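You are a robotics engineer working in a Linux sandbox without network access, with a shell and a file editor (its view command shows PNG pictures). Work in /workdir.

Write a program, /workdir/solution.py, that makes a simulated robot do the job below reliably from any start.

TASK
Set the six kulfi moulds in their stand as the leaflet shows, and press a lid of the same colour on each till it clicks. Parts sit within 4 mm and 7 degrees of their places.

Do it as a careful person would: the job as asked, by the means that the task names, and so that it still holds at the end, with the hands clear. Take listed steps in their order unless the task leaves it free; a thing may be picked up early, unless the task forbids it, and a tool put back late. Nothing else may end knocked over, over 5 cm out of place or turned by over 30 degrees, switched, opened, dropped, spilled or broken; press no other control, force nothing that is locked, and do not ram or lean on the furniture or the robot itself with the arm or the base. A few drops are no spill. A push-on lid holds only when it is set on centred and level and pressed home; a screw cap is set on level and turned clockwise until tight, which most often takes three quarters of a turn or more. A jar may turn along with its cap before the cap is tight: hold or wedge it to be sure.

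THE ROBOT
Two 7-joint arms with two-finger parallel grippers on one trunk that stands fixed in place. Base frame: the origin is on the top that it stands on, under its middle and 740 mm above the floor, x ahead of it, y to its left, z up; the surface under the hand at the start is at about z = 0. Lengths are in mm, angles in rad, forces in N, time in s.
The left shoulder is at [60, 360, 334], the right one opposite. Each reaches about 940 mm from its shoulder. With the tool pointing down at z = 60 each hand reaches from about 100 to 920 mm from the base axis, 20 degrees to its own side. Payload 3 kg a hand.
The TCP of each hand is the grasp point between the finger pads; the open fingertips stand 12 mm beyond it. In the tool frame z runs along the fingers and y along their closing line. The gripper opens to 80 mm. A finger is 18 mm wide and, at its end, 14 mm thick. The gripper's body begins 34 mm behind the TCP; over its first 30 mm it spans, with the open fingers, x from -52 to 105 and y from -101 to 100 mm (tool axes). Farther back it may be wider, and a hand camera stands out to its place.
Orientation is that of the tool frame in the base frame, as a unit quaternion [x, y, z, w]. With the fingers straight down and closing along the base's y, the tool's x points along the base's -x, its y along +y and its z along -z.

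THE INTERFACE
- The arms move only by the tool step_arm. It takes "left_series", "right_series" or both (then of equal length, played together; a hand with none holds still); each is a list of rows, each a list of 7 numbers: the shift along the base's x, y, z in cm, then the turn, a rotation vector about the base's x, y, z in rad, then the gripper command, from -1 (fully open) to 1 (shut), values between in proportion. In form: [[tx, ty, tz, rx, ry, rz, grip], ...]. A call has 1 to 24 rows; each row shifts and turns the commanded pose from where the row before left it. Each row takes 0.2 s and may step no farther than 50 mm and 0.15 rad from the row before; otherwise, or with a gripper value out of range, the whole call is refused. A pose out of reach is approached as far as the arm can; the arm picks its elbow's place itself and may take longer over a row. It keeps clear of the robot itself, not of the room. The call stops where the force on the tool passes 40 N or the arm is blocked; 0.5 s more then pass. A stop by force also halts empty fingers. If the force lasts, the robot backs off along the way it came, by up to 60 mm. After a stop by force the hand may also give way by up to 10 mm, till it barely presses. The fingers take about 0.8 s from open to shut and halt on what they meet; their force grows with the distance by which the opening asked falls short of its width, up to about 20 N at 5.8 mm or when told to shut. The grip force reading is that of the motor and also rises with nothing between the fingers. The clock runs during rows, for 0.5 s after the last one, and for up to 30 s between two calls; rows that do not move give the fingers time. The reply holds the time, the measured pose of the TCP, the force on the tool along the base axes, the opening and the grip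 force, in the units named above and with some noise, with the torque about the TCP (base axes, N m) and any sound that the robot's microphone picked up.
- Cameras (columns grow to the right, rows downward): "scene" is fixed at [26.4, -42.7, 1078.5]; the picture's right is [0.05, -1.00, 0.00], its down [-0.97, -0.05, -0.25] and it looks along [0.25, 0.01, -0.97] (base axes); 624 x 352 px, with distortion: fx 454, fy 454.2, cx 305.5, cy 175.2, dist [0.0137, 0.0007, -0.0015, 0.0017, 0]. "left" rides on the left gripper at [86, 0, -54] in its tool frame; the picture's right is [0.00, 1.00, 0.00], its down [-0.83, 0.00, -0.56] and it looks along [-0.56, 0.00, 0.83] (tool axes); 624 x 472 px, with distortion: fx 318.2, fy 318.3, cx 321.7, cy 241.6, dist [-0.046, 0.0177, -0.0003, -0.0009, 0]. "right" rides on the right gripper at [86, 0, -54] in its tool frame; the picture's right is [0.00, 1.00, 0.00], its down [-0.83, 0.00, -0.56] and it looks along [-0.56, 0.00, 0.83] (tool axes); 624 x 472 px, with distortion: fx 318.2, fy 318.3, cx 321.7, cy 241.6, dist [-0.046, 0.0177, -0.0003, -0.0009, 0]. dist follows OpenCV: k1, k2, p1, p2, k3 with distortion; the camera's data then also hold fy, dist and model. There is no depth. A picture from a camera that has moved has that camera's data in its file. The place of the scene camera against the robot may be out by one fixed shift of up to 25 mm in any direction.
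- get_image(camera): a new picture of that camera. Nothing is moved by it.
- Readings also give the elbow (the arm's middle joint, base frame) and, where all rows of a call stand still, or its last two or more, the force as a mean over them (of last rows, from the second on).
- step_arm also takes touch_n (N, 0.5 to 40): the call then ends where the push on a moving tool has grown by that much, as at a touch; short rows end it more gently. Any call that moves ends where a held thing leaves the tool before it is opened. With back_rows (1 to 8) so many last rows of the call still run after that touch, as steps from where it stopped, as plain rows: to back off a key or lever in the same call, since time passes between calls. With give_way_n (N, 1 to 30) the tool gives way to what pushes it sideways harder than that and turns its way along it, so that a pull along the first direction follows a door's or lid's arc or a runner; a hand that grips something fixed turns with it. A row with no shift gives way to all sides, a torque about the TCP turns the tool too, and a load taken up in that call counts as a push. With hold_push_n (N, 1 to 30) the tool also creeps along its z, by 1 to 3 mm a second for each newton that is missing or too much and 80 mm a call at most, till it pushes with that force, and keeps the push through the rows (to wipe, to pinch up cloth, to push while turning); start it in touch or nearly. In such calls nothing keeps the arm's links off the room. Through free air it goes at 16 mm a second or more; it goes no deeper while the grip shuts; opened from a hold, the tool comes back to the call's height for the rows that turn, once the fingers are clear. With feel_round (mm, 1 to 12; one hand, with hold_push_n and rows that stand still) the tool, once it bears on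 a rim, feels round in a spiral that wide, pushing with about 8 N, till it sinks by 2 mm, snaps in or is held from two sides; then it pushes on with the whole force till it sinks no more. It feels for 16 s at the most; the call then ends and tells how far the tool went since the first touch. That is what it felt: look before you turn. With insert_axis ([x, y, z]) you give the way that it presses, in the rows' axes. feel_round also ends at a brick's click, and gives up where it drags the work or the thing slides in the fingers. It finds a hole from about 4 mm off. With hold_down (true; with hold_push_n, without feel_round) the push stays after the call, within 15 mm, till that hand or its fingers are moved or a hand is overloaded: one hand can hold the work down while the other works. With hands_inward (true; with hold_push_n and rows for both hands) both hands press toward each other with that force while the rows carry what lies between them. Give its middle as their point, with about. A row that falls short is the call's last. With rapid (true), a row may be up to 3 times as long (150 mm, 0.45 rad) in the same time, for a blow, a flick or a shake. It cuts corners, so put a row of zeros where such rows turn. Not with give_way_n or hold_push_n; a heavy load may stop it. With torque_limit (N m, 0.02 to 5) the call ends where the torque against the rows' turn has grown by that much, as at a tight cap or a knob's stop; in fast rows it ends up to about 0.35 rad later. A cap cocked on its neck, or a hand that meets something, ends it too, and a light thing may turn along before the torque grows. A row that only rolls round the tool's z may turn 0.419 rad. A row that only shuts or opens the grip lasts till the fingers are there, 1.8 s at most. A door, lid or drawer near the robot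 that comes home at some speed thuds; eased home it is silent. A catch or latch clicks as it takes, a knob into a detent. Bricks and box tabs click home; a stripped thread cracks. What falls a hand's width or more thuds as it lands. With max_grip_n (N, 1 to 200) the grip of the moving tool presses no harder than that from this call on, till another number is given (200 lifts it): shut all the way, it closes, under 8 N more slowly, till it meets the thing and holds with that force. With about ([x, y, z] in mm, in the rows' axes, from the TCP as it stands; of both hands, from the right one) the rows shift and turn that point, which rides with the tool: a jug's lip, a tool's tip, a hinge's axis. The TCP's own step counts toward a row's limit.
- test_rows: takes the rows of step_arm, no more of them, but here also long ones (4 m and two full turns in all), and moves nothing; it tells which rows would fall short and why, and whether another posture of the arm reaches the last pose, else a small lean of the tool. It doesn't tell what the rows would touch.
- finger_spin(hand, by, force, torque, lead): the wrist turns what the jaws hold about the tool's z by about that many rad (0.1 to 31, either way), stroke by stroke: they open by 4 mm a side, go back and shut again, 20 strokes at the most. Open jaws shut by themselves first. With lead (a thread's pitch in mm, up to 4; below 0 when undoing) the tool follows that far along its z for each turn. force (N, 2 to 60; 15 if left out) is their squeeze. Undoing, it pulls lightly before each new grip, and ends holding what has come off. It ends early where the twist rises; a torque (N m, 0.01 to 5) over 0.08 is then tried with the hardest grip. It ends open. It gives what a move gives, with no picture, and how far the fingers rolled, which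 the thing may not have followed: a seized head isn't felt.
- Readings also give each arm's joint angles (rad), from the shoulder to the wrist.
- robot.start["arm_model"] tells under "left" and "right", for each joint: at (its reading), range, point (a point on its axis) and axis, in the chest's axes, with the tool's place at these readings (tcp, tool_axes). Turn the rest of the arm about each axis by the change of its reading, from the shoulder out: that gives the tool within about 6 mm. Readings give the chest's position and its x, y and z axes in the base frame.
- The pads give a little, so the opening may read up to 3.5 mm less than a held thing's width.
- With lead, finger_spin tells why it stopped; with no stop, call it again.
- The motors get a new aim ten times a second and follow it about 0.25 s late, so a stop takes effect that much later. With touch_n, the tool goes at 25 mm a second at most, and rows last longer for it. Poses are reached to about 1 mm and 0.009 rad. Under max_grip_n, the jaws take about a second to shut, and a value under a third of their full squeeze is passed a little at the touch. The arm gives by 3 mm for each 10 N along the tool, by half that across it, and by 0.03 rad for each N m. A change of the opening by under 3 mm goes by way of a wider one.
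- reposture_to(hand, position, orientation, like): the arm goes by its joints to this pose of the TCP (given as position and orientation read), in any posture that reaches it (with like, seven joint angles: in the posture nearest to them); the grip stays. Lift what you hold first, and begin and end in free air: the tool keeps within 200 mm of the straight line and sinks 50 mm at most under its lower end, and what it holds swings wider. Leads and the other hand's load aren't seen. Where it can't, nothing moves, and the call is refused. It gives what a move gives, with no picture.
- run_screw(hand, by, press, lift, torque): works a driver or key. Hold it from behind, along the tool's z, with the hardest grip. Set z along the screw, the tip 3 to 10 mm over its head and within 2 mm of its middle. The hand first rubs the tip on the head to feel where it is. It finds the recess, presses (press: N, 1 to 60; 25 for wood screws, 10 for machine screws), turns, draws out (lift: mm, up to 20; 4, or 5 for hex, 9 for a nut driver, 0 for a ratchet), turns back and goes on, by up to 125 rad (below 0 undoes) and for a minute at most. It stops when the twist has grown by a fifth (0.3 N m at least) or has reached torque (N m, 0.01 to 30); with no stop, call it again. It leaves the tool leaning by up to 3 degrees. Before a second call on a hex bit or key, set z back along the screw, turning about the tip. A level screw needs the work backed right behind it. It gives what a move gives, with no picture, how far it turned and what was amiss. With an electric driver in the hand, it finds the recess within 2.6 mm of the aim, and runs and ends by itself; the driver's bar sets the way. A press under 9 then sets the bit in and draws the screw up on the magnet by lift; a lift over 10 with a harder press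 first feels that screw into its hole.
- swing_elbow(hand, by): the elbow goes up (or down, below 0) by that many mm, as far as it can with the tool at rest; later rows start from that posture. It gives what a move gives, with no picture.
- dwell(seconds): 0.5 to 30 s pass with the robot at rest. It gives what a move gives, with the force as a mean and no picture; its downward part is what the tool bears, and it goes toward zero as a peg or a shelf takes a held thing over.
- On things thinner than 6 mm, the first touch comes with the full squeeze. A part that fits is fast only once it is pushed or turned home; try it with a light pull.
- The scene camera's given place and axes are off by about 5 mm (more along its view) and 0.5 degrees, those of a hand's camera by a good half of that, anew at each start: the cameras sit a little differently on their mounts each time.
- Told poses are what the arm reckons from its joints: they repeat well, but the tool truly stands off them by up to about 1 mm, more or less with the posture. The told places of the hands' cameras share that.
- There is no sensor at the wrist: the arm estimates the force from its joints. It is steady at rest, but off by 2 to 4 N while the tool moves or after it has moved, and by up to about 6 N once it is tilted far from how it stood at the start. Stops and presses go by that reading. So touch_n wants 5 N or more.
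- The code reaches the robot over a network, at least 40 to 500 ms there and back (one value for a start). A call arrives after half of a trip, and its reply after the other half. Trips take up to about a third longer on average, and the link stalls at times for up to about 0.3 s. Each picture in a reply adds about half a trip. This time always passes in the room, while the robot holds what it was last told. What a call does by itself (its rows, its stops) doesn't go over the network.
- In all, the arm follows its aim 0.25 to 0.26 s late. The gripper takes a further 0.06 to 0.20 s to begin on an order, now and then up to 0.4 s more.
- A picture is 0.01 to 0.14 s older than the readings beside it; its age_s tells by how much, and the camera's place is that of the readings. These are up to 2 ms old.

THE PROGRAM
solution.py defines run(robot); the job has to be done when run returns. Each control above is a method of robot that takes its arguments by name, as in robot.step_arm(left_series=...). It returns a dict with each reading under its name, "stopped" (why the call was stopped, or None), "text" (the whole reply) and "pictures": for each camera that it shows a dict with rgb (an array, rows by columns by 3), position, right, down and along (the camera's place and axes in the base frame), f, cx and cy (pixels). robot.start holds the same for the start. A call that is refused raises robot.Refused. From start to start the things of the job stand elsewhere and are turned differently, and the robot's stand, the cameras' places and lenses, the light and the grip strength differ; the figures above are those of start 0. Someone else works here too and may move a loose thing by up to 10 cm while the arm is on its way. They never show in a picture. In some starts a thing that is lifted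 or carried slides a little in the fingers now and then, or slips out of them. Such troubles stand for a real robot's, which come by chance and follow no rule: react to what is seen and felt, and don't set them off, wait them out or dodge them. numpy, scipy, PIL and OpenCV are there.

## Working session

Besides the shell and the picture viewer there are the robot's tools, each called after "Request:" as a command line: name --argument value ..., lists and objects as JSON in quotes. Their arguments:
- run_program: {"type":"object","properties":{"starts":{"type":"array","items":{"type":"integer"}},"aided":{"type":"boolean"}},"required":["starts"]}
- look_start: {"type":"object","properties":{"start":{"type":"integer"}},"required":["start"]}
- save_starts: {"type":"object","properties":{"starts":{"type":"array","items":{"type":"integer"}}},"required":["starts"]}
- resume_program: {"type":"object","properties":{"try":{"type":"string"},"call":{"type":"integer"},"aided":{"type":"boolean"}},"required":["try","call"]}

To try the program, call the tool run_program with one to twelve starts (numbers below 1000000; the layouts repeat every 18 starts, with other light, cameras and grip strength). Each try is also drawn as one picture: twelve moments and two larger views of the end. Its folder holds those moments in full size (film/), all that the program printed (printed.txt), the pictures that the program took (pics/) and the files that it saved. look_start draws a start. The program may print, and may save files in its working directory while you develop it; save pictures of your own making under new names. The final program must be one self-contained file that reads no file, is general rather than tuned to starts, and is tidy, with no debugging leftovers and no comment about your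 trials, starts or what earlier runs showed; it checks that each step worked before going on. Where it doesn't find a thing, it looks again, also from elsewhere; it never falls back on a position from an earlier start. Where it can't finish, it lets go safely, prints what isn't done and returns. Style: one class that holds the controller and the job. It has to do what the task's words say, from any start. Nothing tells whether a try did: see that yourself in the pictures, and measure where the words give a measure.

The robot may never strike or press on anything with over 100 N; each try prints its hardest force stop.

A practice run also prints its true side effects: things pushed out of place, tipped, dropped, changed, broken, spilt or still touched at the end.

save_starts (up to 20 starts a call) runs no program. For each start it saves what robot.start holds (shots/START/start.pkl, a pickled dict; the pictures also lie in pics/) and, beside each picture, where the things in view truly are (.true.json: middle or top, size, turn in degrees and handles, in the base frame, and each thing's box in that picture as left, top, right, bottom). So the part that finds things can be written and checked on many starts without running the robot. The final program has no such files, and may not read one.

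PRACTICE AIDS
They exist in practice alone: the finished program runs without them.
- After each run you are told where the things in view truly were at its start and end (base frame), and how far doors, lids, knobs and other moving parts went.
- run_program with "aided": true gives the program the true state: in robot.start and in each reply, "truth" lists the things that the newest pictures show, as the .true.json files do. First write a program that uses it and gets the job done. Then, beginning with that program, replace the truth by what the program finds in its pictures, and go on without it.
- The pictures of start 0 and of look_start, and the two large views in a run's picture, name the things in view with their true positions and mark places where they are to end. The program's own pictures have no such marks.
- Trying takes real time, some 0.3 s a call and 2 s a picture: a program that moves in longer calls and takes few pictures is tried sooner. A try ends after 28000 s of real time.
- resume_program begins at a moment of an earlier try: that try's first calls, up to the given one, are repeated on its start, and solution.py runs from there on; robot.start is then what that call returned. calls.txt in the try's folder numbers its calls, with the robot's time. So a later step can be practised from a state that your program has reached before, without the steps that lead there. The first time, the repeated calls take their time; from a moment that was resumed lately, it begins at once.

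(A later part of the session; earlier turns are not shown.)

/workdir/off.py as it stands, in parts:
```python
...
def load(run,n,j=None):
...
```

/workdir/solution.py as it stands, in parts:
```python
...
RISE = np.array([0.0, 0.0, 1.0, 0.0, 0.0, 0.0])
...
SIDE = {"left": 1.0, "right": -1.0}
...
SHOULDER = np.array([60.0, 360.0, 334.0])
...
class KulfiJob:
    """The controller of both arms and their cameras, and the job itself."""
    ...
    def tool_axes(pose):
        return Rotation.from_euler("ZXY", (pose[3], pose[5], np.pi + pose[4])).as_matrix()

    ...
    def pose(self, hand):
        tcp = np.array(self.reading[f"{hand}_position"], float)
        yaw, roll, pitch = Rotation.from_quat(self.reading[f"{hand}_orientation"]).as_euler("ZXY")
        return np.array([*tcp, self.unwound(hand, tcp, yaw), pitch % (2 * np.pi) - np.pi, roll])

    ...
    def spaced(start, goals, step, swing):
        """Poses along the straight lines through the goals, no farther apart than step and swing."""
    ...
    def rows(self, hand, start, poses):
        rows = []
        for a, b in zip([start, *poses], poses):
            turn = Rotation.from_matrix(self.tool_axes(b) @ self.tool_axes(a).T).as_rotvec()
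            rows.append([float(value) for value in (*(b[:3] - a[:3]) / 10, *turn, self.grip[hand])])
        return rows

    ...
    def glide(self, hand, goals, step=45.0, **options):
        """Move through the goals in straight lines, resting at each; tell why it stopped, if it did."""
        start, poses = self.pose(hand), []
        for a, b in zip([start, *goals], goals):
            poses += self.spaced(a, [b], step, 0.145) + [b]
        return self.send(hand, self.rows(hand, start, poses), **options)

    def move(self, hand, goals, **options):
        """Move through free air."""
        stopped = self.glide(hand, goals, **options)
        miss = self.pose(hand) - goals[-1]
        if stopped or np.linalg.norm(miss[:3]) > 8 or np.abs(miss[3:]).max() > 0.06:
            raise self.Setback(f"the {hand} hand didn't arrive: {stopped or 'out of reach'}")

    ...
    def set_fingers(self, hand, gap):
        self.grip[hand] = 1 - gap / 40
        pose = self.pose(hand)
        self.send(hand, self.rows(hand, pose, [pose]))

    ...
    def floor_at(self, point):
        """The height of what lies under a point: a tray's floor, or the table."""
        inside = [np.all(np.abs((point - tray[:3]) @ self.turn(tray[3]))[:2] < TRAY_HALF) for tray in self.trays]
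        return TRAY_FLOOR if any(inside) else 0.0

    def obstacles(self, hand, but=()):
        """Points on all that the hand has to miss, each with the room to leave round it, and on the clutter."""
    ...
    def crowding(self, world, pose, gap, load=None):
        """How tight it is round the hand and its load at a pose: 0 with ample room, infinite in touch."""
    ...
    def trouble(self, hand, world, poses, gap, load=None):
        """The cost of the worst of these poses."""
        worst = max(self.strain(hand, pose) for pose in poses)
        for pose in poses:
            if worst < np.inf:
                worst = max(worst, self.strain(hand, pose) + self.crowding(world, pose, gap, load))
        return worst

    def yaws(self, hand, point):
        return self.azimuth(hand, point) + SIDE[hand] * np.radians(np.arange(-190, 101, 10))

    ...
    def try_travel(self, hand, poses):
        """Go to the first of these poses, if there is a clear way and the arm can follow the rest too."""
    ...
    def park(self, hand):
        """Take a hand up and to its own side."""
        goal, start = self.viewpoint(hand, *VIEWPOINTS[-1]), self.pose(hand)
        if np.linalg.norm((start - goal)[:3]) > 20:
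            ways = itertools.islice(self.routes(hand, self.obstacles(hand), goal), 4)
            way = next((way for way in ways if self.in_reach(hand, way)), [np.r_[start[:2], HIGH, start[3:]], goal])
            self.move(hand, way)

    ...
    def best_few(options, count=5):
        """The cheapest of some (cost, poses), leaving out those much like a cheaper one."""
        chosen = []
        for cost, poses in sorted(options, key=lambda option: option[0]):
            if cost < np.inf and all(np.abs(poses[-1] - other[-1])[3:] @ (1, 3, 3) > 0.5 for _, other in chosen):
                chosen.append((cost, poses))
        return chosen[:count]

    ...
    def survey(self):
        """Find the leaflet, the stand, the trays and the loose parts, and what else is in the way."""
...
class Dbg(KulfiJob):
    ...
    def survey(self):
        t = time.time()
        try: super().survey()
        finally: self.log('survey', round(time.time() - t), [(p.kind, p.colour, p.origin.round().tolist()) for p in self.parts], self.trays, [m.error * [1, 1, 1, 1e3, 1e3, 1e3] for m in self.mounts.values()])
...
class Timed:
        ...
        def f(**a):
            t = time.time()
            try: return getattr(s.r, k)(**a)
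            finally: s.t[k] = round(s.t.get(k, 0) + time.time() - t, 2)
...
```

Request:
run_program --starts '[1,2,3]' --aided true

```text
start 1: the program ran to its end; ended at 328 s after 222 calls; force stops 0; side effects: none; picture: runs/008_start1/film.png
truly, at the start (base frame, mm): kulfi stand middle [389.0, 16.0, 23.0], turned -91.0 degrees; yellow kulfi mould middle [215.0, 383.0, 39.0], turned -100.0 degrees; green kulfi mould middle [370.0, 325.0, 43.0], turned 19.0 degrees; pink kulfi mould middle [211.0, 99.0, 39.0], turned 57.0 degrees; pink kulfi mould middle [216.0, 246.0, 39.0], turned 11.0 degrees; green kulfi mould middle [405.0, 219.0, 43.0], turned -54.0 degrees; yellow kulfi mould middle [501.0, 288.0, 39.0], turned 1.0 degrees; yellow mould lid middle [402.0, -357.0, 12.0], turned 90.0 degrees; green mould lid middle [225.0, -312.0, 8.0], turned -80.0 degrees; pink mould lid middle [213.0, -102.0, 8.0], turned -23.0 degrees; pink mould lid middle [575.0, -278.0, 8.0], turned 108.0 degrees; green mould lid middle [382.0, -254.0, 12.0], turned 157.0 degrees; yellow mould lid middle [222.0, -185.0, 8.0], turned 162.0 degrees; kulfi leaflet middle [583.0, 28.0, 133.0], turned -88.0 degrees; yellow dishcloth middle [490.0, 556.0, 18.0], its own corners [[447.0, 566.0, 6.0], [490.0, 481.0, 1.0], [544.0, 589.0, 6.0], [499.0, 669.0, 2.0]], 25% lying open; small black tray middle [360.0, 275.0, 7.0], turned -90.0 degrees
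truly, at the end (base frame, mm): kulfi stand middle [389.0, 16.0, 23.0], turned -91.0 degrees; yellow kulfi mould middle [215.0, 383.0, 39.0], turned -100.0 degrees; green kulfi mould middle [370.0, 325.0, 43.0], turned 19.0 degrees; pink kulfi mould middle [423.0, -57.0, 46.0], turned 15.0 degrees; pink kulfi mould middle [216.0, 246.0, 39.0], turned 11.0 degrees; green kulfi mould middle [424.0, 15.0, 46.0], turned 3.0 degrees; yellow kulfi mould middle [424.0, 88.0, 46.0], turned 14.0 degrees; yellow mould lid middle [402.0, -357.0, 12.0], turned 90.0 degrees; green mould lid middle [225.0, -312.0, 8.0], turned -80.0 degrees; pink mould lid middle [213.0, -102.0, 8.0], turned -23.0 degrees; pink mould lid middle [575.0, -278.0, 8.0], turned 108.0 degrees; green mould lid middle [382.0, -254.0, 12.0], turned 157.0 degrees; yellow mould lid middle [222.0, -185.0, 8.0], turned 162.0 degrees; teal t-shirt middle [369.0, -568.0, 32.0], its own corners (two of the hem, then the upper outer ends) [[365.0, -489.0, 1.0], [373.0, -561.0, 1.0], [271.0, -617.0, 1.0], [446.0, -513.0, 1.0]], the middle of its top edge [347.0, -652.0, 5.0], 20% lying open; red checked cloth middle [302.0, 570.0, 24.0], its own corners [[383.0, 573.0, 1.0], [331.0, 473.0, 1.0], [215.0, 457.0, 18.0], [347.0, 616.0, 1.0]], 21% lying open; yellow dishcloth middle [490.0, 556.0, 18.0], its own corners [[447.0, 566.0, 6.0], [490.0, 481.0, 1.0], [544.0, 589.0, 6.0], [499.0, 669.0, 2.0]], 25% lying open
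mould 2: the green mould has shifted
mould 4: no hand can get at the yellow mould
mould 4: no hand can get at the yellow mould
mould 4: no hand can get at the yellow mould
mould 4: no hand can get at the yellow mould
Not done: [('mould', 3), ('mould', 4), ('mould', 5), ('lid', 0), ('lid', 1), ('lid', 2), ('lid', 3), ('lid', 4), ('lid', 5)]
real 522 {'step_arm': 250.42, 'test_rows': 105.01, 'get_image': 101.93} cpu 66 views 60

start 2: the program ran to its end; ended at 415 s after 239 calls; force stops 0; side effects: none; picture: runs/008_start2/film.png
truly, at the start (base frame, mm): kulfi stand middle [365.0, -44.0, 23.0], turned -85.0 degrees; yellow kulfi mould middle [388.0, 252.0, 43.0], turned -127.0 degrees; green kulfi mould middle [498.0, 334.0, 39.0], turned 55.0 degrees; pink kulfi mould middle [204.0, 5.0, 39.0], turned -76.0 degrees; pink kulfi mould middle [320.0, 146.0, 43.0], turned -89.0 degrees; green kulfi mould middle [499.0, 207.0, 39.0], turned 88.0 degrees; yellow kulfi mould middle [318.0, 304.0, 43.0], turned 90.0 degrees; yellow mould lid middle [388.0, -420.0, 12.0], turned 14.0 degrees; green mould lid middle [311.0, -378.0, 12.0], turned 75.0 degrees; pink mould lid middle [521.0, -314.0, 8.0], turned 168.0 degrees; pink mould lid middle [409.0, -228.0, 12.0], turned 107.0 degrees; green mould lid middle [212.0, -354.0, 8.0], turned 166.0 degrees; yellow mould lid middle [195.0, -139.0, 8.0], turned 8.0 degrees; kulfi leaflet middle [652.0, -40.0, 133.0], turned -93.0 degrees; small grey tray middle [360.0, -325.0, 7.0], turned -90.0 degrees; stone mortar middle [700.0, -490.0, 45.0], turned -90.0 degrees
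truly, at the end (base frame, mm): kulfi stand middle [365.0, -44.0, 23.0], turned -85.0 degrees; yellow kulfi mould middle [393.0, 32.0, 46.0], turned 120.0 degrees; green kulfi mould middle [329.0, -48.0, 46.0], turned 22.0 degrees; pink kulfi mould middle [407.0, -113.0, 46.0], turned -89.0 degrees; pink kulfi mould middle [324.0, 24.0, 46.0], turned 99.0 degrees; green kulfi mould middle [401.0, -41.0, 46.0], turned -171.0 degrees; yellow kulfi mould middle [336.0, -120.0, 46.0], turned 42.0 degrees; yellow mould lid middle [388.0, -420.0, 12.0], turned 14.0 degrees; green mould lid middle [311.0, -378.0, 12.0], turned 75.0 degrees; pink mould lid middle [521.0, -314.0, 8.0], turned 168.0 degrees; pink mould lid middle [409.0, -228.0, 12.0], turned 107.0 degrees; green mould lid middle [212.0, -354.0, 8.0], turned 166.0 degrees; yellow mould lid middle [195.0, -139.0, 8.0], turned 8.0 degrees; red checked cloth middle [301.0, 520.0, 24.0], its own corners [[383.0, 523.0, 1.0], [331.0, 423.0, 1.0], [215.0, 407.0, 18.0], [347.0, 566.0, 1.0]], 21% lying open; yellow dishcloth middle [490.0, 506.0, 18.0], its own corners [[447.0, 516.0, 6.0], [490.0, 431.0, 1.0], [544.0, 539.0, 6.0], [499.0, 619.0, 2.0]], 25% lying open; small grey tray middle [360.0, -325.0, 7.0], turned -90.0 degrees
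mould 5: no hand can get at the green mould
lid 1: no hand can get at the pink lid
lid 1: no hand can get at the pink lid
lid 1: no hand can get at the pink lid
lid 1: no hand can get at the pink lid
Not done: [('lid', 0), ('lid', 1), ('lid', 2), ('lid', 3), ('lid', 4), ('lid', 5)]
real 649 {'step_arm': 409.59, 'test_rows': 42.9, 'get_image': 119.89} cpu 78 views 70

start 3: the program ran to its end; ended at 535 s after 367 calls; force stops 0; side effects: none; picture: runs/008_start3/film.png
truly, at the start (base frame, mm): kulfi stand middle [262.0, -57.0, 23.0], turned -1.0 degrees; yellow kulfi mould middle [214.0, 106.0, 39.0], turned -36.0 degrees; green kulfi mould middle [504.0, 336.0, 39.0], turned 63.0 degrees; pink kulfi mould middle [322.0, 131.0, 43.0], turned 90.0 degrees; pink kulfi mould middle [383.0, 249.0, 43.0], turned 14.0 degrees; green kulfi mould middle [401.0, 154.0, 43.0], turned 99.0 degrees; yellow kulfi mould middle [230.0, 238.0, 39.0], turned 27.0 degrees; yellow mould lid middle [481.0, -406.0, 8.0], turned -121.0 degrees; green mould lid middle [436.0, -126.0, 8.0], turned 86.0 degrees; pink mould lid middle [412.0, -323.0, 12.0], turned 162.0 degrees; pink mould lid middle [441.0, -35.0, 8.0], turned 134.0 degrees; green mould lid middle [222.0, -326.0, 8.0], turned -112.0 degrees; yellow mould lid middle [379.0, -399.0, 12.0], turned -84.0 degrees; kulfi leaflet middle [641.0, -98.0, 133.0], turned -84.0 degrees; small grey tray middle [360.0, -325.0, 7.0], turned -90.0 degrees; teal t-shirt middle [369.0, -618.0, 32.0], its own corners (two of the hem, then the upper outer ends) [[365.0, -539.0, 1.0], [373.0, -611.0, 1.0], [271.0, -667.0, 1.0], [446.0, -563.0, 1.0]], the middle of its top edge [347.0, -702.0, 5.0], 20% lying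 open
truly, at the end (base frame, mm): kulfi stand middle [262.0, -57.0, 23.0], turned -1.0 degrees; yellow kulfi mould middle [192.0, -20.0, 46.0], turned 61.0 degrees; green kulfi mould middle [261.0, -92.0, 46.0], turned 20.0 degrees; pink kulfi mould middle [335.0, -24.0, 46.0], turned 129.0 degrees; pink kulfi mould middle [191.0, -91.0, 46.0], turned -101.0 degrees; green kulfi mould middle [262.0, -21.0, 46.0], turned 22.0 degrees; yellow kulfi mould middle [334.0, -94.0, 46.0], turned 56.0 degrees; yellow mould lid middle [334.0, -94.0, 82.0], turned -70.0 degrees; green mould lid middle [262.0, -21.0, 82.0], turned -134.0 degrees; pink mould lid middle [412.0, -323.0, 12.0], turned 162.0 degrees; pink mould lid middle [335.0, -24.0, 82.0], turned 96.0 degrees; green mould lid middle [222.0, -326.0, 8.0], turned -112.0 degrees; yellow mould lid middle [192.0, -20.0, 82.0], turned 122.0 degrees; red checked cloth middle [302.0, 520.0, 24.0], its own corners [[383.0, 523.0, 1.0], [331.0, 423.0, 1.0], [215.0, 407.0, 18.0], [347.0, 566.0, 1.0]], 21% lying open; yellow dishcloth middle [490.0, 506.0, 18.0], its own corners [[447.0, 516.0, 6.0], [490.0, 431.0, 1.0], [544.0, 539.0, 6.0], [499.0, 619.0, 2.0]], 25% lying open; small grey tray middle [360.0, -325.0, 7.0], turned -90.0 degrees
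mould 5: no hand can get at the green mould
lid 4: no hand can get at the yellow lid
lid 5: no hand can get at the green lid
lid 5: no hand can get at the green lid
lid 5: no hand can get at the green lid
lid 5: no hand can get at the green lid
Not done: [('lid', 4), ('lid', 5)]
real 920 {'step_arm': 532.83, 'test_rows': 131.88, 'get_image': 168.1} cpu 90 views 98
```

```bash
cd /workdir && cat > nr.py <<'E'
import sys,re,numpy as np
np.set_printoptions(precision=2,suppress=True,linewidth=220)
prev=''
for l in open(sys.argv[1]):
    if 'not in reach' in l:
        h=l.split('not in reach ')[1].split()[0]; a=np.array(eval(l[l.index('[['):l.index(']]')+2]))
        print(l[:8],h,len(a),a[-1].round(2)[:5],l[l.index(']]')+2:].strip()[:200])
    elif '====' in l: print(l.strip())
    elif 'touch_n\': 9' in l: print('  PICK',l[14:90])
E
python nr.py runs/008_start1/log.txt | head -32; python nr.py runs/008_start2/log.txt | head -36;  python nr.py runs/008_start3/log.txt | head -60
```

```text
[   2.4] ==== step ('mould', 0)
  PICK right 2 {'touch_n': 9} [211.8   99.9   66.     1.25  -0.     0.  ] F [-0.6, 
[  95.8] ==== step ('mould', 1)
  PICK right 2 {'touch_n': 9} [405.1  219.1   70.3    1.03  -0.2    0.  ] F [0.2, -
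  PICK left 2 {'touch_n': 9} [404.6  219.2   70.5   -0.38  -0.01   0.  ] F [-3.1, -
[ 168.5] ==== step ('mould', 2)
  PICK left 2 {'touch_n': 9} [500.3  288.6   66.4   -0.86  -0.2    0.  ] F [-3.3, -
[ 196.1] ==== step ('mould', 3)
[ 230.0] right 2 [215.39 383.05  66.83   0.84  -0.2 ] 
[ 230.0] right 3 [215.39 383.05  66.83   0.84  -0.2 ] 
[ 230.0] right 2 [215.39 383.05  66.83   3.98   0.2 ] 
[ 230.0] right 3 [215.39 383.05  66.83   3.98   0.2 ] 
[ 230.0] right 5 [215.39 383.05  66.83   1.71   0.  ] 
[ 230.0] right 5 [215.39 383.05  66.83   1.71   0.  ] 
[ 230.0] right 2 [215.39 383.05  66.83   3.81   0.  ] 
[ 230.0] right 3 [215.39 383.05  66.83   3.81   0.  ] 
[ 230.0] right 5 [215.39 383.05  66.83   0.14   0.  ] 
[ 230.0] right 5 [215.39 383.05  66.83   0.14   0.  ] 
[ 272.7] right 2 [215.03 383.15  65.55   0.84  -0.2 ] 
[ 272.7] right 3 [215.03 383.15  65.55   0.84  -0.2 ] 
[ 272.7] right 2 [215.03 383.15  65.55   3.98   0.2 ] 
[ 272.7] right 3 [215.03 383.15  65.55   3.98   0.2 ] 
[ 272.7] right 5 [215.03 383.15  65.55   1.71   0.  ] 
[ 272.7] right 5 [215.03 383.15  65.55   1.71   0.  ] 
[ 272.7] right 2 [215.03 383.15  65.55   3.81   0.  ] 
[ 272.7] right 3 [215.03 383.15  65.55   3.81   0.  ] 
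[ 272.7] right 5 [215.03 383.15  65.55   0.14   0.  ] 
[ 272.7] right 5 [215.03 383.15  65.55   0.14   0.  ] 
[ 310.4] right 2 [215.94 383.13  67.65   0.84  -0.2 ] 
[ 310.4] right 3 [215.94 383.13  67.65   0.84  -0.2 ] 
[ 310.4] right 2 [215.94 383.13  67.65   3.98   0.2 ] 
[ 310.4] right 3 [215.94 383.13  67.65   3.98   0.2 ] 
[   3.0] ==== step ('mould', 0)
  PICK right 2 {'touch_n': 9} [203.8    5.7   65.5    0.84   0.01  -0.  ] F [0.0, 1
[  99.2] ==== step ('mould', 1)
  PICK right 2 {'touch_n': 9} [500.   206.    66.7   -0.48   0.2    0.01] F [-2.3, 
[ 126.7] ==== step ('mould', 2)
  PICK right 2 {'touch_n': 9} [388.   252.2   69.7    1.42  -0.2   -0.  ] F [-1.4, 
[ 154.8] ==== step ('mould', 3)
  PICK right 2 {'touch_n': 9} [318.6  304.7   70.     3.64   0.2   -0.  ] F [-1.8, 
[ 191.1] ==== step ('mould', 4)
  PICK left 2 {'touch_n': 9} [498.7  334.    65.2   -0.06   0.    -0.  ] F [1.0, -1
[ 261.3] ==== step ('mould', 5)
  PICK left 2 {'touch_n': 9} [320.2  145.5   69.5   -0.69   0.2    0.  ] F [-0.1, -
[ 290.2] ==== step ('lid', 0)
[   2.6] ==== step ('mould', 0)
  PICK right 2 {'touch_n': 9} [323.4  130.6   70.6    0.2   -0.     0.01] F [1.5, 1
[  92.8] ==== step ('mould', 1)
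  PICK right 2 {'touch_n': 9} [402.4  154.1   70.1    1.33   0.    -0.  ] F [0.6, 0
[ 116.7] ==== step ('mould', 2)
  PICK right 2 {'touch_n': 9} [215.6  105.8   65.7    1.26  -0.    -0.  ] F [1.8, 2
[ 141.3] ==== step ('mould', 3)
  PICK right 2 {'touch_n': 9} [232.1  238.7   66.7    1.11  -0.01  -0.01] F [2.8, 2
[ 166.4] ==== step ('mould', 4)
  PICK left 2 {'touch_n': 9} [503.8  335.9   66.3   -0.05   0.     0.  ] F [-0.4, 0
[ 230.9] ==== step ('mould', 5)
  PICK left 2 {'touch_n': 9} [383.2  249.4   69.4   -0.33   0.2    0.  ] F [0.6, 1.
[ 256.7] ==== step ('lid', 0)
  PICK left 2 {'touch_n': 9} [440.8  -35.4   14.9   -0.11   0.2    0.  ] F [1.1, 1.
[ 282.8] ==== step ('lid', 1)
  PICK left 2 {'touch_n': 9} [ 435.5  -126.9    14.5    -3.18    0.     -0.  ] F [0
[ 312.0] ==== step ('lid', 2)
  PICK left 2 {'touch_n': 9} [ 378.4  -397.6    21.3    -4.31    0.6    -0.  ] F [0
[ 344.9] ==== step ('lid', 3)
  PICK right 2 {'touch_n': 9} [ 481.6  -406.5    13.9    -0.12    0.      0.  ] F [
[ 416.3] ==== step ('lid', 4)
[ 447.7] left 2 [ 222.59 -326.26   16.89   -0.47    0.  ] 
[ 447.7] left 3 [ 222.59 -326.26   16.89   -0.47    0.  ] 
[ 447.7] left 2 [ 222.59 -326.26   16.89   -2.56    0.  ] 
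[ 447.7] left 3 [ 222.59 -326.26   16.89   -2.56    0.  ] 
[ 447.7] left 2 [ 222.59 -326.26   16.89   -3.08    0.  ] 
[ 447.7] left 3 [ 222.59 -326.26   16.89   -3.08    0.  ] 
[ 447.7] left 2 [ 222.59 -326.26   16.89   -3.61    0.  ] 
[ 447.7] left 3 [ 222.59 -326.26   16.89   -3.61    0.  ] 
[ 447.7] left 2 [ 222.59 -326.26   17.94   -2.73    0.2 ] 
[ 447.7] left 3 [ 222.59 -326.26   17.94   -2.73    0.2 ] 
[ 485.9] left 2 [ 222.69 -326.57   16.29   -0.47    0.  ] 
[ 485.9] left 3 [ 222.69 -326.57   16.29   -0.47    0.  ] 
[ 485.9] left 2 [ 222.69 -326.57   16.29   -2.56    0.  ] 
[ 485.9] left 3 [ 222.69 -326.57   16.29   -2.56    0.  ] 
[ 485.9] left 2 [ 222.69 -326.57   16.29   -3.08    0.  ] 
[ 485.9] left 3 [ 222.69 -326.57   16.29   -3.08    0.  ] 
[ 485.9] left 2 [ 222.69 -326.57   16.29   -3.61    0.  ] 
[ 485.9] left 3 [ 222.69 -326.57   16.29   -3.61    0.  ] 
[ 485.9] left 2 [ 222.69 -326.57   17.34   -2.73    0.2 ] 
[ 485.9] left 3 [ 222.69 -326.57   17.34   -2.73    0.2 ] 
[ 523.2] left 2 [ 222.14 -327.44   16.51   -0.47    0.  ] 
[ 523.2] left 3 [ 222.14 -327.44   16.51   -0.47    0.  ] 
[ 523.2] left 2 [ 222.14 -327.44   16.51   -2.56    0.  ] 
[ 523.2] left 3 [ 222.14 -327.44   16.51   -2.56    0.  ] 
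[ 523.2] left 2 [ 222.14 -327.44   16.51   -3.08    0.  ] 
[ 523.2] left 3 [ 222.14 -327.44   16.51   -3.08    0.  ] 
[ 523.2] left 2 [ 222.14 -327.44   16.51   -3.61    0.  ] 
[ 523.2] left 3 [ 222.14 -327.44   16.51   -3.61    0.  ] 
[ 523.2] left 2 [ 222.14 -327.44   17.56   -2.74    0.2 ] 
[ 523.2] left 3 [ 222.14 -327.44   17.56   -2.74    0.2 ] 
```

```bash
cd /workdir && cat src/*.py > solution.py && cat >> solution.py <<'E'

def run(robot):
    j=KulfiJob(robot); h='left'
    for hand in SIDE:
        p=j.pose(hand); j.move(hand,[np.r_[p[:2],360,p[3:]]])
    for hand in SIDE: j.park(hand)
    def span(pose):
        along=j.tool_axes(pose)[:,2]; f=pose[:3]-207*along-SHOULDER; o=f-(f@along)*along
        return round(np.linalg.norm(f-88*o/np.linalg.norm(o)))
    def test(goals):
        s=j.pose(h); t=robot.test_rows(left_series=j.rows(h,s,j.spaced(s,goals,120,.6)))['text']
        return 'ok' if 'fall short' not in t else t[t.index('fall short')+11:][:150].replace('\n',' ')
    for r,az in ((130,0),(160,0),(160,-.8),(190,0),(220,-.5),(250,0)):
        for pitch in (0,.2,.35,.5,.65,.8):
            g=np.array([60+r*np.cos(az),360+r*np.sin(az),165,az,pitch,0.])
            if span(g)<135 or span(g)>250: continue
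            c=np.array([380,330,200,az,pitch,0.])
            print(r,az,pitch,span(g),span(g-60*RISE),test([c,g,g-148*RISE]))
    j.set_fingers(h,50)
    for pitch in (.9,1.2,1.4):
        g=np.array([560,330,130,0.9,pitch,0.]) 
        g=np.array([230,130,150,-.6,pitch,0.])
        j.move(h,[np.r_[g[:2],300,g[3:]],g,g-70*RISE])
        r=j.glide(h,[g-145*RISE],step=4,touch_n=7)
        print('touch',pitch,j.pose(h).round(2),r and r[:30],j.reading['left_ft_torque'],j.reading['left_force'])
        j.move(h,[g])
E
python - <<'E'
import json,glob
for i in range(18):
    t=json.load(open(glob.glob(f'/workdir/shots/{i}/**/*scene*.true.json',recursive=True)[0]))
    t=t if isinstance(t,list) else t.get('things',t)
    import numpy as np
    P=[(230,130),(300,80),(350,50),(280,180),(230,40)]
    print(i,[ (x['name'][:12],x['centre'][:2]) for x in t if min(np.hypot(x['centre'][0]-a,x['centre'][1]-b) for a,b in P)<130])
E
```

```text
0 [('kulfi stand', [319.0, 2.0]), ('yellow kulfi', [318.0, 275.0]), ('pink kulfi m', [319.0, 196.0]), ('green kulfi ', [221.0, 291.0]), ('small black ', [360.0, 275.0])]
1 [('kulfi stand', [389.0, 16.0]), ('pink kulfi m', [211.0, 99.0]), ('pink kulfi m', [216.0, 246.0]), ('small black ', [360.0, 275.0])]
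2 [('kulfi stand', [365.0, -44.0]), ('yellow kulfi', [388.0, 252.0]), ('pink kulfi m', [204.0, 5.0]), ('pink kulfi m', [320.0, 146.0]), ('yellow kulfi', [318.0, 304.0])]
3 [('kulfi stand', [262.0, -57.0]), ('yellow kulfi', [214.0, 106.0]), ('pink kulfi m', [322.0, 131.0]), ('pink kulfi m', [383.0, 249.0]), ('green kulfi ', [401.0, 154.0]), ('yellow kulfi', [230.0, 238.0]), ('pink mould l', [441.0, -35.0])]
4 [('yellow kulfi', [319.0, 175.0]), ('pink kulfi m', [213.0, 134.0]), ('green kulfi ', [408.0, 190.0]), ('yellow kulfi', [227.0, 288.0])]
5 [('yellow kulfi', [247.0, -14.0]), ('green kulfi ', [388.0, 154.0]), ('pink kulfi m', [213.0, 104.0]), ('green kulfi ', [222.0, 195.0]), ('yellow kulfi', [319.0, 254.0])]
6 [('yellow kulfi', [388.0, 183.0]), ('green kulfi ', [327.0, 259.0]), ('green kulfi ', [320.0, 153.0]), ('yellow kulfi', [225.0, 274.0])]
7 [('kulfi stand', [264.0, 11.0]), ('yellow kulfi', [219.0, 276.0]), ('pink kulfi m', [319.0, 196.0]), ('green kulfi ', [451.0, -2.0]), ('small black ', [360.0, 275.0])]
8 [('kulfi stand', [387.0, -6.0]), ('green kulfi ', [215.0, 133.0]), ('pink kulfi m', [210.0, 15.0]), ('green kulfi ', [358.0, 198.0])]
9 [('kulfi stand', [257.0, 108.0])]
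10 [('yellow kulfi', [319.0, 175.0]), ('green kulfi ', [400.0, 106.0]), ('pink kulfi m', [222.0, 243.0]), ('green kulfi ', [226.0, 125.0]), ('yellow kulfi', [319.0, 254.0]), ('small black ', [360.0, 175.0])]
11 [('kulfi stand', [354.0, -63.0]), ('yellow kulfi', [217.0, 241.0]), ('pink kulfi m', [319.0, 146.0]), ('green kulfi ', [401.0, 146.0]), ('yellow kulfi', [382.0, 215.0])]
12 [('kulfi stand', [388.0, 6.0]), ('yellow kulfi', [319.0, 275.0]), ('pink kulfi m', [371.0, 205.0]), ('pink kulfi m', [226.0, 248.0]), ('green kulfi ', [220.0, 141.0])]
13 [('kulfi stand', [358.0, -7.0]), ('yellow kulfi', [181.0, 77.0]), ('pink kulfi m', [316.0, 221.0])]
14 [('pink kulfi m', [319.0, 96.0]), ('pink kulfi m', [401.0, 175.0]), ('green kulfi ', [401.0, 96.0]), ('yellow kulfi', [319.0, 254.0])]
15 [('yellow kulfi', [331.0, 126.0]), ('green kulfi ', [215.0, 103.0]), ('green kulfi ', [407.0, 98.0]), ('yellow kulfi', [409.0, 186.0])]
16 [('kulfi stand', [284.0, 89.0])]
17 [('kulfi stand', [381.0, -29.0]), ('yellow kulfi', [387.0, 188.0]), ('pink kulfi m', [228.0, 34.0]), ('yellow kulfi', [319.0, 304.0])]
```

```bash
cd /workdir && python - <<'E'
s=open('solution.py').read()
a=s.index("    j.set_fingers(h,50)")
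s=s[:a]+'''    j.survey(); j.set_fingers(h,50); w=j.obstacles(h)
    for pitch in (.9,1.2,1.35):
        opts=[]
        for x in range(200,680,40):
            for y in range(0,520,40):
                for yaw in j.yaws(h,(x,y))[::3]:
                    g=np.array([x,y,30,yaw,pitch,0.])
                    if j.floor_at(g[:3]) or j.floor_at(g[:3]+[80*np.cos(yaw),80*np.sin(yaw),0]): continue
                    opts.append((j.trouble(h,w,[g+12*RISE,g+120*RISE],50)+j.crowding(w,np.r_[g[:2],14,yaw,0,0]+[70*np.cos(yaw),70*np.sin(yaw),0,0,0,0],50),[g+120*RISE,g]))
        for c,poses in j.best_few(opts):
            if j.try_travel(h,poses):
                j.move(h,[poses[1]+25*RISE])
                r=j.glide(h,[poses[1]-25*RISE],step=4,touch_n=7)
                print('touch',round(c,1),pitch,j.pose(h).round(2),r and r[:30],j.reading['left_ft_torque'],j.reading['left_force'])
                p=robot.get_image(camera='right')
                j.move(h,[poses[0]]); break
        else: print('none',pitch)
'''
open('solution.py','w').write(s)
E
```

```text
(no output)
```

Request:
run_program --starts '[16]'

```text
start 16: the program ran to its end; ended at 89 s after 79 calls; force stops 0; side effects: none; picture: runs/009_start16/film.png
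truly, at the start (base frame, mm): kulfi stand middle [284.0, 89.0, 23.0], turned 149.0 degrees; yellow kulfi mould middle [492.0, 397.0, 39.0], turned 98.0 degrees; green kulfi mould middle [407.0, 421.0, 43.0], turned -47.0 degrees; pink kulfi mould middle [464.0, 169.0, 39.0], turned -25.0 degrees; pink kulfi mould middle [344.0, 319.0, 43.0], turned 83.0 degrees; green kulfi mould middle [222.0, 486.0, 39.0], turned -114.0 degrees; yellow kulfi mould middle [318.0, 441.0, 43.0], turned 128.0 degrees; yellow mould lid middle [372.0, -253.0, 12.0], turned 166.0 degrees; green mould lid middle [385.0, -164.0, 12.0], turned 84.0 degrees; pink mould lid middle [440.0, -331.0, 8.0], turned -5.0 degrees; pink mould lid middle [402.0, -93.0, 12.0], turned 90.0 degrees; green mould lid middle [516.0, -235.0, 8.0], turned -83.0 degrees; yellow mould lid middle [229.0, -326.0, 8.0], turned 45.0 degrees; kulfi leaflet middle [619.0, 127.0, 133.0], turned -94.0 degrees; stone mortar middle [700.0, -340.0, 45.0], turned -90.0 degrees; lid middle [690.0, -490.0, 126.0], turned -90.0 degrees
truly, at the end (base frame, mm): kulfi stand middle [284.0, 89.0, 23.0], turned 149.0 degrees; yellow kulfi mould middle [492.0, 397.0, 39.0], turned 98.0 degrees; green kulfi mould middle [407.0, 421.0, 43.0], turned -47.0 degrees; pink kulfi mould middle [464.0, 169.0, 39.0], turned -25.0 degrees; pink kulfi mould middle [344.0, 319.0, 43.0], turned 83.0 degrees; green kulfi mould middle [222.0, 486.0, 39.0], turned -114.0 degrees; yellow kulfi mould middle [318.0, 441.0, 43.0], turned 128.0 degrees; yellow mould lid middle [372.0, -253.0, 12.0], turned 166.0 degrees; green mould lid middle [385.0, -164.0, 12.0], turned 84.0 degrees; pink mould lid middle [440.0, -331.0, 8.0], turned -5.0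 degrees; pink mould lid middle [402.0, -93.0, 12.0], turned 90.0 degrees; green mould lid middle [516.0, -235.0, 8.0], turned -83.0 degrees; yellow mould lid middle [229.0, -326.0, 8.0], turned 45.0 degrees; yellow dishcloth middle [490.0, 656.0, 18.0], its own corners [[447.0, 666.0, 6.0], [490.0, 581.0, 1.0], [544.0, 689.0, 6.0], [499.0, 769.0, 2.0]], 25% lying open; small black tray middle [360.0, 375.0, 7.0], turned -90.0 degrees; kulfi leaflet middle [619.0, 127.0, 133.0], turned -94.0 degrees
130 0 0.5 162 152  row 4, 5, 6 (row 4: the arm would meet the robot's body; short by 32.0 mm and 0.0 rad; no clear posture reaches the last pose from here; it does with
130 0 0.65 192 186  row 4, 5, 6 (row 4: joint 4 at its end (1 is at the shoulder); short by 23.0 mm and 0.0 rad; no clear posture reaches the last pose from here; it doe
130 0 0.8 221 218  row 6 (row 6: the arm would meet the robot's body; short by 32.0 mm and 0.0 rad; no clear posture reaches the last pose from here; it does with the t
160 0 0.35 158 148  row 4, 5, 6 (row 4: the arm would meet the robot's body; short by 30.0 mm and 0.0 rad; no clear posture reaches the last pose from here; it does with
160 0 0.5 190 182  row 4, 5, 6 (row 4: the arm would meet the robot's body; short by 16.0 mm and 0.0 rad; no clear posture reaches the last pose from here; it does with
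160 0 0.65 221 215 ok
160 0 0.8 250 248 ok
160 -0.8 0.35 158 148  row 4, 5, 6 (row 4: joint 2, 4 at its end (1 is at the shoulder); short by 29.0 mm and 0.0 rad; no clear posture reaches the last pose from here; it 
160 -0.8 0.5 190 182  row 6 (row 6: the arm would meet the robot's body; short by 46.0 mm and 0.0 rad; no clear posture reaches the last pose from here; it does with the t
160 -0.8 0.65 221 215 ok
160 -0.8 0.8 250 248 ok
190 0 0.2 154 145  row 4, 5, 6 (row 4: the arm would meet the robot's body; short by 33.0 mm and 0.0 rad; no clear posture reaches the last pose from here; it does with
190 0 0.35 187 178  row 5, 6 (row 5: the arm would meet the robot's body; short by 71.0 mm and 0.0 rad; another posture of the arm reaches the last pose)
190 0 0.5 219 212 ok
190 0 0.65 250 245 ok
220 -0.5 0 137 134  row 4, 5, 6 (row 4: the arm would meet the robot's body; short by 63.0 mm and 0.0 rad; another posture of the arm reaches the last pose)
220 -0.5 0.2 182 175  row 6 (row 6: the arm would meet the robot's body; short by 35.0 mm and 0.0 rad; another posture of the arm reaches the last pose)
220 -0.5 0.35 216 208 ok
220 -0.5 0.5 248 242 ok
250 0 0 166 163  row 3, 4, 5 (row 3: the arm would meet the robot's body; short by 18.0 mm and 0.0 rad; another posture of the arm reaches the last pose)
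250 0 0.2 211 205 ok
250 0 0.35 245 238 ok
touch 0.0 0.9 [559.5  480.2   14.5    0.58   0.9   -0.  ] stopped in row 12 (left hand): [0.25, -0.04, -0.08] [2.0, -1.4, 2.7]
touch 0.0 1.2 [600.3  439.4   32.3    1.54   1.2    0.  ] stopped in row 8 (left hand):  [0.35, 0.16, 0.02] [0.8, -0.1, 2.0]
none 1.35
```

```bash
cd /workdir && awk '/step \(.mould., 1\)/,/survey/' runs/008_start1/log.txt | cut -c1-200 | head -10; awk '/step \(.lid., 0\)/,/step \(.lid., 4\)/' runs/008_start3/log.txt | grep -v "350\.\|349\.\|look\|351\.\|survey" | cut -c1-170 | head -110
```

```text
[  95.8] ==== step ('mould', 1)
[ 100.1] send right 8 {} [405.1  219.8  164.     1.03  -0.2    0.  ] F [-1.0, -0.7, -1.3] gap 63.7  
[ 100.1] look 19 right
[ 100.1]     truth green kulfi mould [405.0, 219.0, 43.0] [4.0, 82.0] tilt 0
[ 100.1]     sight mould green [404.33 218.63  82.97]  sup 0.77 score 0.77 seen 1.00
[ 102.1] send right 3 {} [405.   219.6   99.1    1.03  -0.2    0.  ] F [-0.9, -0.1, -1.9] gap 63.7  
[ 104.2] send right 2 {'touch_n': 9} [405.1  219.1   70.3    1.03  -0.2    0.  ] F [0.2, -2.3, -0.3] gap 63.7  
[ 104.2] look 20 right
[ 104.2]     truth green kulfi mould [405.0, 219.0, 43.0] [4.0, 82.0] tilt 0
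[ 104.2]     sight mould green [404.6  218.33  83.03]  sup 0.60 score 0.59 seen 1.00
[ 256.7] ==== step ('lid', 0)
[ 262.9] send left 17 {} [441.5  -37.6  120.4   -0.11   0.2    0.  ] F [-1.1, 1.3, 0.4] gap 68.4  
[ 262.9]     truth pink mould lid [441.0, -35.0, 8.0] [0.0, 17.0] tilt 0
[ 262.9]     sight lid pink [441.03 -34.94  16.71]  sup 0.82 score 0.82 seen 1.00
[ 264.7] send left 3 {} [441.2  -34.5   43.8   -0.11   0.2    0.  ] F [0.2, 1.3, -0.2] gap 68.4  
[ 266.8] send left 2 {'touch_n': 9} [440.8  -35.4   14.9   -0.11   0.2    0.  ] F [1.1, 1.9, 1.1] gap 68.4  
[ 266.8]     truth pink mould lid [441.0, -35.0, 8.0] [0.0, 17.0] tilt 0
[ 266.8]     sight lid pink [440.91 -35.    16.86]  sup 0.74 score 0.74 seen 1.00
[ 269.1] send left 1 {} [440.9 -35.3  14.8  -0.1   0.2   0. ] F [-0.5, 1.1, 0.2] gap 50.2  
[ 271.0] send left 6 {} [440.6 -34.8 120.2  -0.1   0.2   0. ] F [-0.5, 1.6, -1.4] gap 50.2  
[ 273.4] send left 6 {} [360.2  -47.8  123.8   -0.78   0.2   -0.  ] F [0.1, 0.2, 0.2] gap 50.2  
[ 273.4]     truth pink kulfi mould [334.0, -23.0, 46.0] [7.0, 85.0] tilt 0
[ 273.4]     truth pink mould lid [360.0, -48.0, 117.0] [109.0, 126.0] tilt 0
[ 273.4]     measure_hold lid pink [0.09 0.07 2.15 0.2  0.  ] [360.33 -47.82 125.95] sup 0.80 score 0.80 seen 0.59
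[ 273.4]     measure_hold lid pink [0.08 0.07 2.17 0.2  0.  ] [360.32 -47.81 125.97] sup 0.80 score 0.80 seen 0.59
[ 273.4]     sight_rim mould pink [334.16 -23.43  85.01]  sup 0.77 score 0.77 seen 0.95
[ 275.4] send left 4 {} [334.6  -23.2  104.1   -0.77   0.2   -0.  ] F [2.0, 1.5, 0.6] gap 50.2  
[ 275.4]     truth pink kulfi mould [334.0, -23.0, 46.0] [7.0, 85.0] tilt 0
[ 275.4]     truth pink mould lid [334.0, -23.0, 98.0] [89.0, 106.0] tilt 0
[ 275.4]     measure_hold lid pink [0.06 0.03 2.18 0.2  0.  ] [334.67 -23.22 106.28] sup 0.69 score 0.69 seen 0.59
[ 275.4]     measure_hold lid pink [ 0.06  0.02  2.18  0.2  -0.  ] [334.67 -23.23 106.28] sup 0.69 score 0.69 seen 0.59
[ 277.0] send left 2 {} [333.9  -23.7  102.9   -0.77   0.19   0.  ] F [0.1, 0.6, -0.3] gap 50.2  
[ 280.1] send left 11 {'touch_n': 14} [335.1  -24.    89.1   -0.77   0.19   0.  ] F [-0.1, 1.5, 1.4] gap 50.2 snap stopped in row 11 (left hand): the force on the tool ch
[ 281.2] send left 1 {} [335.   -24.    89.1   -0.77   0.19   0.  ] F [-0.2, 1.2, 0.3] gap 61.2  
[ 282.8] send left 4 {} [334.2  -23.8  153.9   -0.77   0.19   0.  ] F [0.2, 2.1, 0.0] gap 61.2  
[ 282.8]     truth pink kulfi mould [335.0, -24.0, 46.0] [7.0, 85.0] tilt 0
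[ 282.8]     truth pink mould lid [335.0, -24.0, 82.0] [74.0, 91.0] tilt 0
[ 282.8]     inspect lid pink [335.13 -23.9   90.68]  sup 0.83 score 0.83 seen 1.00
[ 282.8] ==== step ('lid', 1)
[ 289.2] send left 19 {} [ 438.   -128.6   120.2    -3.19    0.     -0.  ] F [-0.1, 1.8, -1.0] gap 68.1  
[ 289.2]     truth green mould lid [436.0, -126.0, 8.0] [0.0, 17.0] tilt 0
[ 289.2]     sight lid green [ 435.85 -126.45   16.74]  sup 0.84 score 0.84 seen 1.00
[ 291.0] send left 3 {} [ 435.2  -125.8    41.7    -3.18    0.     -0.  ] F [0.3, 0.2, 0.3] gap 68.1  
[ 293.0] send left 2 {'touch_n': 9} [ 435.5  -126.9    14.5    -3.18    0.     -0.  ] F [0.9, 0.8, 2.0] gap 68.1  
[ 293.0]     truth green mould lid [436.0, -126.0, 8.0] [0.0, 17.0] tilt 0
[ 293.0]     sight lid green [ 435.54 -126.46   16.87]  sup 0.81 score 0.81 seen 1.00
[ 295.3] send left 1 {} [ 435.6  -126.9    14.5    -3.18    0.     -0.  ] F [1.0, 0.9, 2.0] gap 50.8  
[ 297.2] send left 6 {} [ 435.7  -127.3   120.4    -3.18   -0.01    0.  ] F [0.5, 0.5, -1.1] gap 50.8  
[ 302.0] send left 18 {} [284.8  -40.   123.8   -0.74   0.01   0.  ] F [0.8, 0.6, -0.7] gap 50.8  
[ 302.0]     truth green kulfi mould [262.0, -21.0, 46.0] [7.0, 85.0] tilt 0
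[ 302.0]     truth green mould lid [285.0, -39.0, 117.0] [109.0, 126.0] tilt 0
[ 302.0]     measure_hold lid green [-0.06  0.12  2.48  0.   -0.  ] [284.84 -39.89 126.28] sup 0.93 score 0.65 seen 0.60
[ 302.0]     measure_hold lid green [-0.1   0.12  2.51  0.   -0.  ] [284.82 -39.87 126.31] sup 0.93 score 0.65 seen 0.60
[ 302.0]     sight_rim mould green [261.88 -21.31  85.02]  sup 0.78 score 0.78 seen 0.98
[ 304.1] send left 4 {} [261.8  -21.4  104.    -0.73  -0.    -0.  ] F [1.2, 1.1, -0.5] gap 50.8  
[ 304.1]     truth green kulfi mould [262.0, -21.0, 46.0] [7.0, 85.0] tilt 0
[ 304.1]     truth green mould lid [262.0, -21.0, 97.0] [89.0, 106.0] tilt 0
[ 304.1]     measure_hold lid green [-0.13  0.11  2.53  0.   -0.  ] [261.77 -21.23 106.53] sup 0.82 score 0.56 seen 0.60
[ 304.1]     measure_hold lid green [-0.13  0.11  2.54  0.   -0.  ] [261.77 -21.23 106.54] sup 0.82 score 0.56 seen 0.60
[ 305.7] send left 2 {} [261.7  -21.5  101.9   -0.73  -0.    -0.  ] F [0.1, 0.3, 0.3] gap 50.8  
[ 308.6] send left 10 {'touch_n': 14} [262.   -22.1   88.8   -0.73  -0.    -0.  ] F [0.2, 1.9, 1.1] gap 50.8 snap stopped in row 10 (left hand): the force on the tool cha
[ 310.4] send left 1 {} [262.   -22.    88.7   -0.73  -0.    -0.  ] F [0.3, 0.6, -0.6] gap 61.8  
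[ 312.0] send left 4 {} [262.   -22.   153.8   -0.73  -0.    -0.  ] F [1.0, 0.9, -0.4] gap 61.8  
[ 312.0]     truth green kulfi mould [262.0, -21.0, 46.0] [7.0, 85.0] tilt 0
[ 312.0]     truth green mould lid [262.0, -21.0, 82.0] [74.0, 91.0] tilt 0
[ 312.0]     inspect lid green [261.89 -21.65  91.19]  sup 0.89 score 0.89 seen 1.00
[ 312.0] ==== step ('lid', 2)
[ 320.8] send left 30 {} [ 381.4  -398.5   119.4    -4.32    0.6     0.  ] F [0.2, 1.0, -0.4] gap 67.6  
[ 320.8]     truth yellow mould lid [379.0, -399.0, 12.0] [4.0, 21.0] tilt 0
[ 320.8]     sight lid yellow [ 378.89 -397.97   20.38]  sup 0.54 score 0.54 seen 1.00
[ 322.5] send left 3 {} [ 378.8  -398.4    48.3    -4.31    0.6    -0.  ] F [0.0, 0.3, -0.2] gap 67.6  
[ 324.6] send left 2 {'touch_n': 9} [ 378.4  -397.6    21.3    -4.31    0.6    -0.  ] F [0.7, 0.5, -0.6] gap 67.6  
[ 324.6]     truth yellow mould lid [379.0, -399.0, 12.0] [4.0, 21.0] tilt 0
[ 324.6]     sight lid yellow [ 378.33 -398.37   20.42]  sup 0.84 score 0.84 seen 1.00
[ 326.8] send left 1 {} [ 378.4  -397.6    21.4    -4.31    0.6    -0.  ] F [0.4, 0.3, -1.3] gap 49.6  
[ 328.6] send left 5 {} [ 378.6  -397.7   119.5    -4.31    0.6    -0.  ] F [-0.4, 0.9, -0.7] gap 49.6  
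[ 335.6] send left 26 {} [229.1  -50.6  127.    -0.71   0.6    0.01] F [1.1, 1.2, -0.2] gap 49.6  
[ 335.6]     truth yellow mould lid [228.0, -49.0, 117.0] [109.0, 126.0] tilt 0
[ 335.6]     measure_hold lid yellow [-0.57  0.08 -0.82  0.6  -0.  ] [228.72 -50.16 126.19] sup 0.72 score 0.72 seen 0.69
[ 335.6]     measure_hold lid yellow [-0.56  0.08 -0.81  0.6  -0.  ] [228.73 -50.17 126.19] sup 0.72 score 0.72 seen 0.69
[ 335.6]     sight_rim mould yellow [192.06 -19.79  85.  ]  sup 0.93 score 0.93 seen 0.98
[ 337.8] send left 5 {} [192.2  -20.2  108.3   -0.72   0.59  -0.01] F [0.0, 1.1, 1.4] gap 49.6  
[ 337.8]     truth yellow kulfi mould [192.0, -19.0, 46.0] [7.0, 85.0] tilt 0
[ 337.8]     truth yellow mould lid [191.0, -19.0, 99.0] [90.0, 107.0] tilt 1
[ 337.8]     measure_hold lid yellow [-0.54  0.11 -0.95  0.6  -0.  ] [191.86 -19.77 107.35] sup 0.72 score 0.72 seen 0.69
[ 337.8]     measure_hold lid yellow [-0.54  0.11 -0.96  0.6  -0.  ] [191.86 -19.77 107.33] sup 0.72 score 0.72 seen 0.69
[ 339.5] send left 2 {} [192.1  -20.2  104.6   -0.71   0.6   -0.  ] F [-0.4, 2.0, 1.4] gap 49.6  
[ 342.2] send left 10 {'touch_n': 14} [192.4  -20.4   91.9   -0.71   0.6   -0.  ] F [-0.2, 1.8, 2.1] gap 49.6 snap stopped in row 10 (left hand): the force on the tool ch
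[ 343.4] send left 1 {} [192.4  -20.4   91.9   -0.71   0.6   -0.  ] F [0.2, 1.8, 0.8] gap 60.6  
[ 344.9] send left 4 {} [192.   -20.   156.9   -0.71   0.6   -0.  ] F [1.2, 0.7, 0.1] gap 60.6  
[ 344.9]     truth yellow kulfi mould [192.0, -20.0, 46.0] [7.0, 85.0] tilt 0
[ 344.9]     truth yellow mould lid [192.0, -20.0, 82.0] [74.0, 91.0] tilt 0
[ 344.9]     inspect lid yellow [192.13 -19.75  90.59]  sup 0.67 score 0.67 seen 1.00
[ 344.9] ==== step ('lid', 3)
[ 347.2] send left 1 {} [192.   -20.1  156.7   -0.71   0.6   -0.  ] F [1.6, 0.7, -0.2] gap 70.8  
[ 348.4] send left 2 {} [192.4  -20.2  174.9   -0.71   0.6   -0.  ] F [0.8, 0.9, -0.6] gap 70.8  
[ 376.8]     stand [262.95 -58.    46.    -0.02]
[ 393.3] send right 7 {} [ 480.4  -406.6   120.8    -0.12    0.      0.  ] F [-0.6, 2.1, -0.6] gap 68.4  
[ 393.3]     truth yellow mould lid [481.0, -406.0, 8.0] [0.0, 17.0] tilt 0
[ 393.3]     sight lid yellow [ 481.76 -406.41   16.74]  sup 0.79 score 0.79 seen 1.00
[ 395.0] send right 3 {} [ 482.4  -406.7    42.7    -0.11   -0.     -0.01] F [0.6, 0.6, 0.5] gap 68.4  
[ 397.1] send right 2 {'touch_n': 9} [ 481.6  -406.5    13.9    -0.12    0.      0.  ] F [-0.9, 1.1, 0.3] gap 68.4  
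[ 397.1]     truth yellow mould lid [481.0, -406.0, 8.0] [0.0, 17.0] tilt 0
[ 397.1]     sight lid yellow [ 482.14 -406.33   16.61]  sup 0.59 score 0.59 seen 1.00
[ 399.4] send right 1 {} [ 481.6  -406.5    13.8    -0.12    0.      0.  ] F [-0.4, 2.5, -0.2] gap 50.5  
[ 401.3] send right 6 {} [ 481.1  -406.7   120.6    -0.12    0.      0.  ] F [-0.6, 2.1, -1.0] gap 50.5  
[ 404.4] send right 9 {} [355.6  -75.5  122.     0.77  -0.     0.01] F [0.8, 2.2, -0.5] gap 50.5  
[ 404.4]     truth yellow kulfi mould [335.0, -94.0, 46.0] [7.0, 85.0] tilt 0
[ 404.4]     truth yellow mould lid [355.0, -75.0, 117.0] [108.0, 125.0] tilt 0
[ 404.4]     measure_hold lid yellow [0.66 0.09 2.66 0.   0.  ] [356.01 -74.99 124.66] sup 0.75 score 0.75 seen 0.59
[ 404.4]     measure_hold lid yellow [ 0.65  0.08  2.68 -0.   -0.  ] [356.02 -75.01 124.68] sup 0.75 score 0.75 seen 0.59
[ 404.4]     sight_rim mould yellow [334.92 -94.17  85.  ]  sup 0.63 score 0.63 seen 0.94
[ 406.5] send right 4 {} [335.2  -94.7  104.4    0.77  -0.    -0.  ] F [1.8, 1.3, 0.2] gap 50.5  
[ 406.5]     truth yellow kulfi mould [335.0, -94.0, 46.0] [7.0, 85.0] tilt 0
[ 406.5]     truth yellow mould lid [335.0, -95.0, 99.0] [90.0, 107.0] tilt 0
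[ 406.5]     measure_hold lid yellow [ 0.48  0.07  2.82 -0.    0.  ] [335.48 -94.3  107.22] sup 0.70 score 0.70 seen 0.59
[ 406.5]     measure_hold lid yellow [ 0.46  0.07  2.84 -0.    0.  ] [335.46 -94.31 107.24] sup 0.70 score 0.70 seen 0.59
[ 408.0] send right 2 {} [334.6  -94.2  101.3    0.78  -0.     0.  ] F [0.0, 2.3, -1.0] gap 50.5  
[ 409.2] send right 2 {} [334.6  -94.2  101.3    0.78  -0.     0.  ] F [-0.1, 2.3, -1.6] gap 50.5  
[ 410.3] send right 2 {} [334.8  -94.6  102.2    0.78  -0.     0.  ] F [1.4, 0.6, 0.0] gap 50.5  
```

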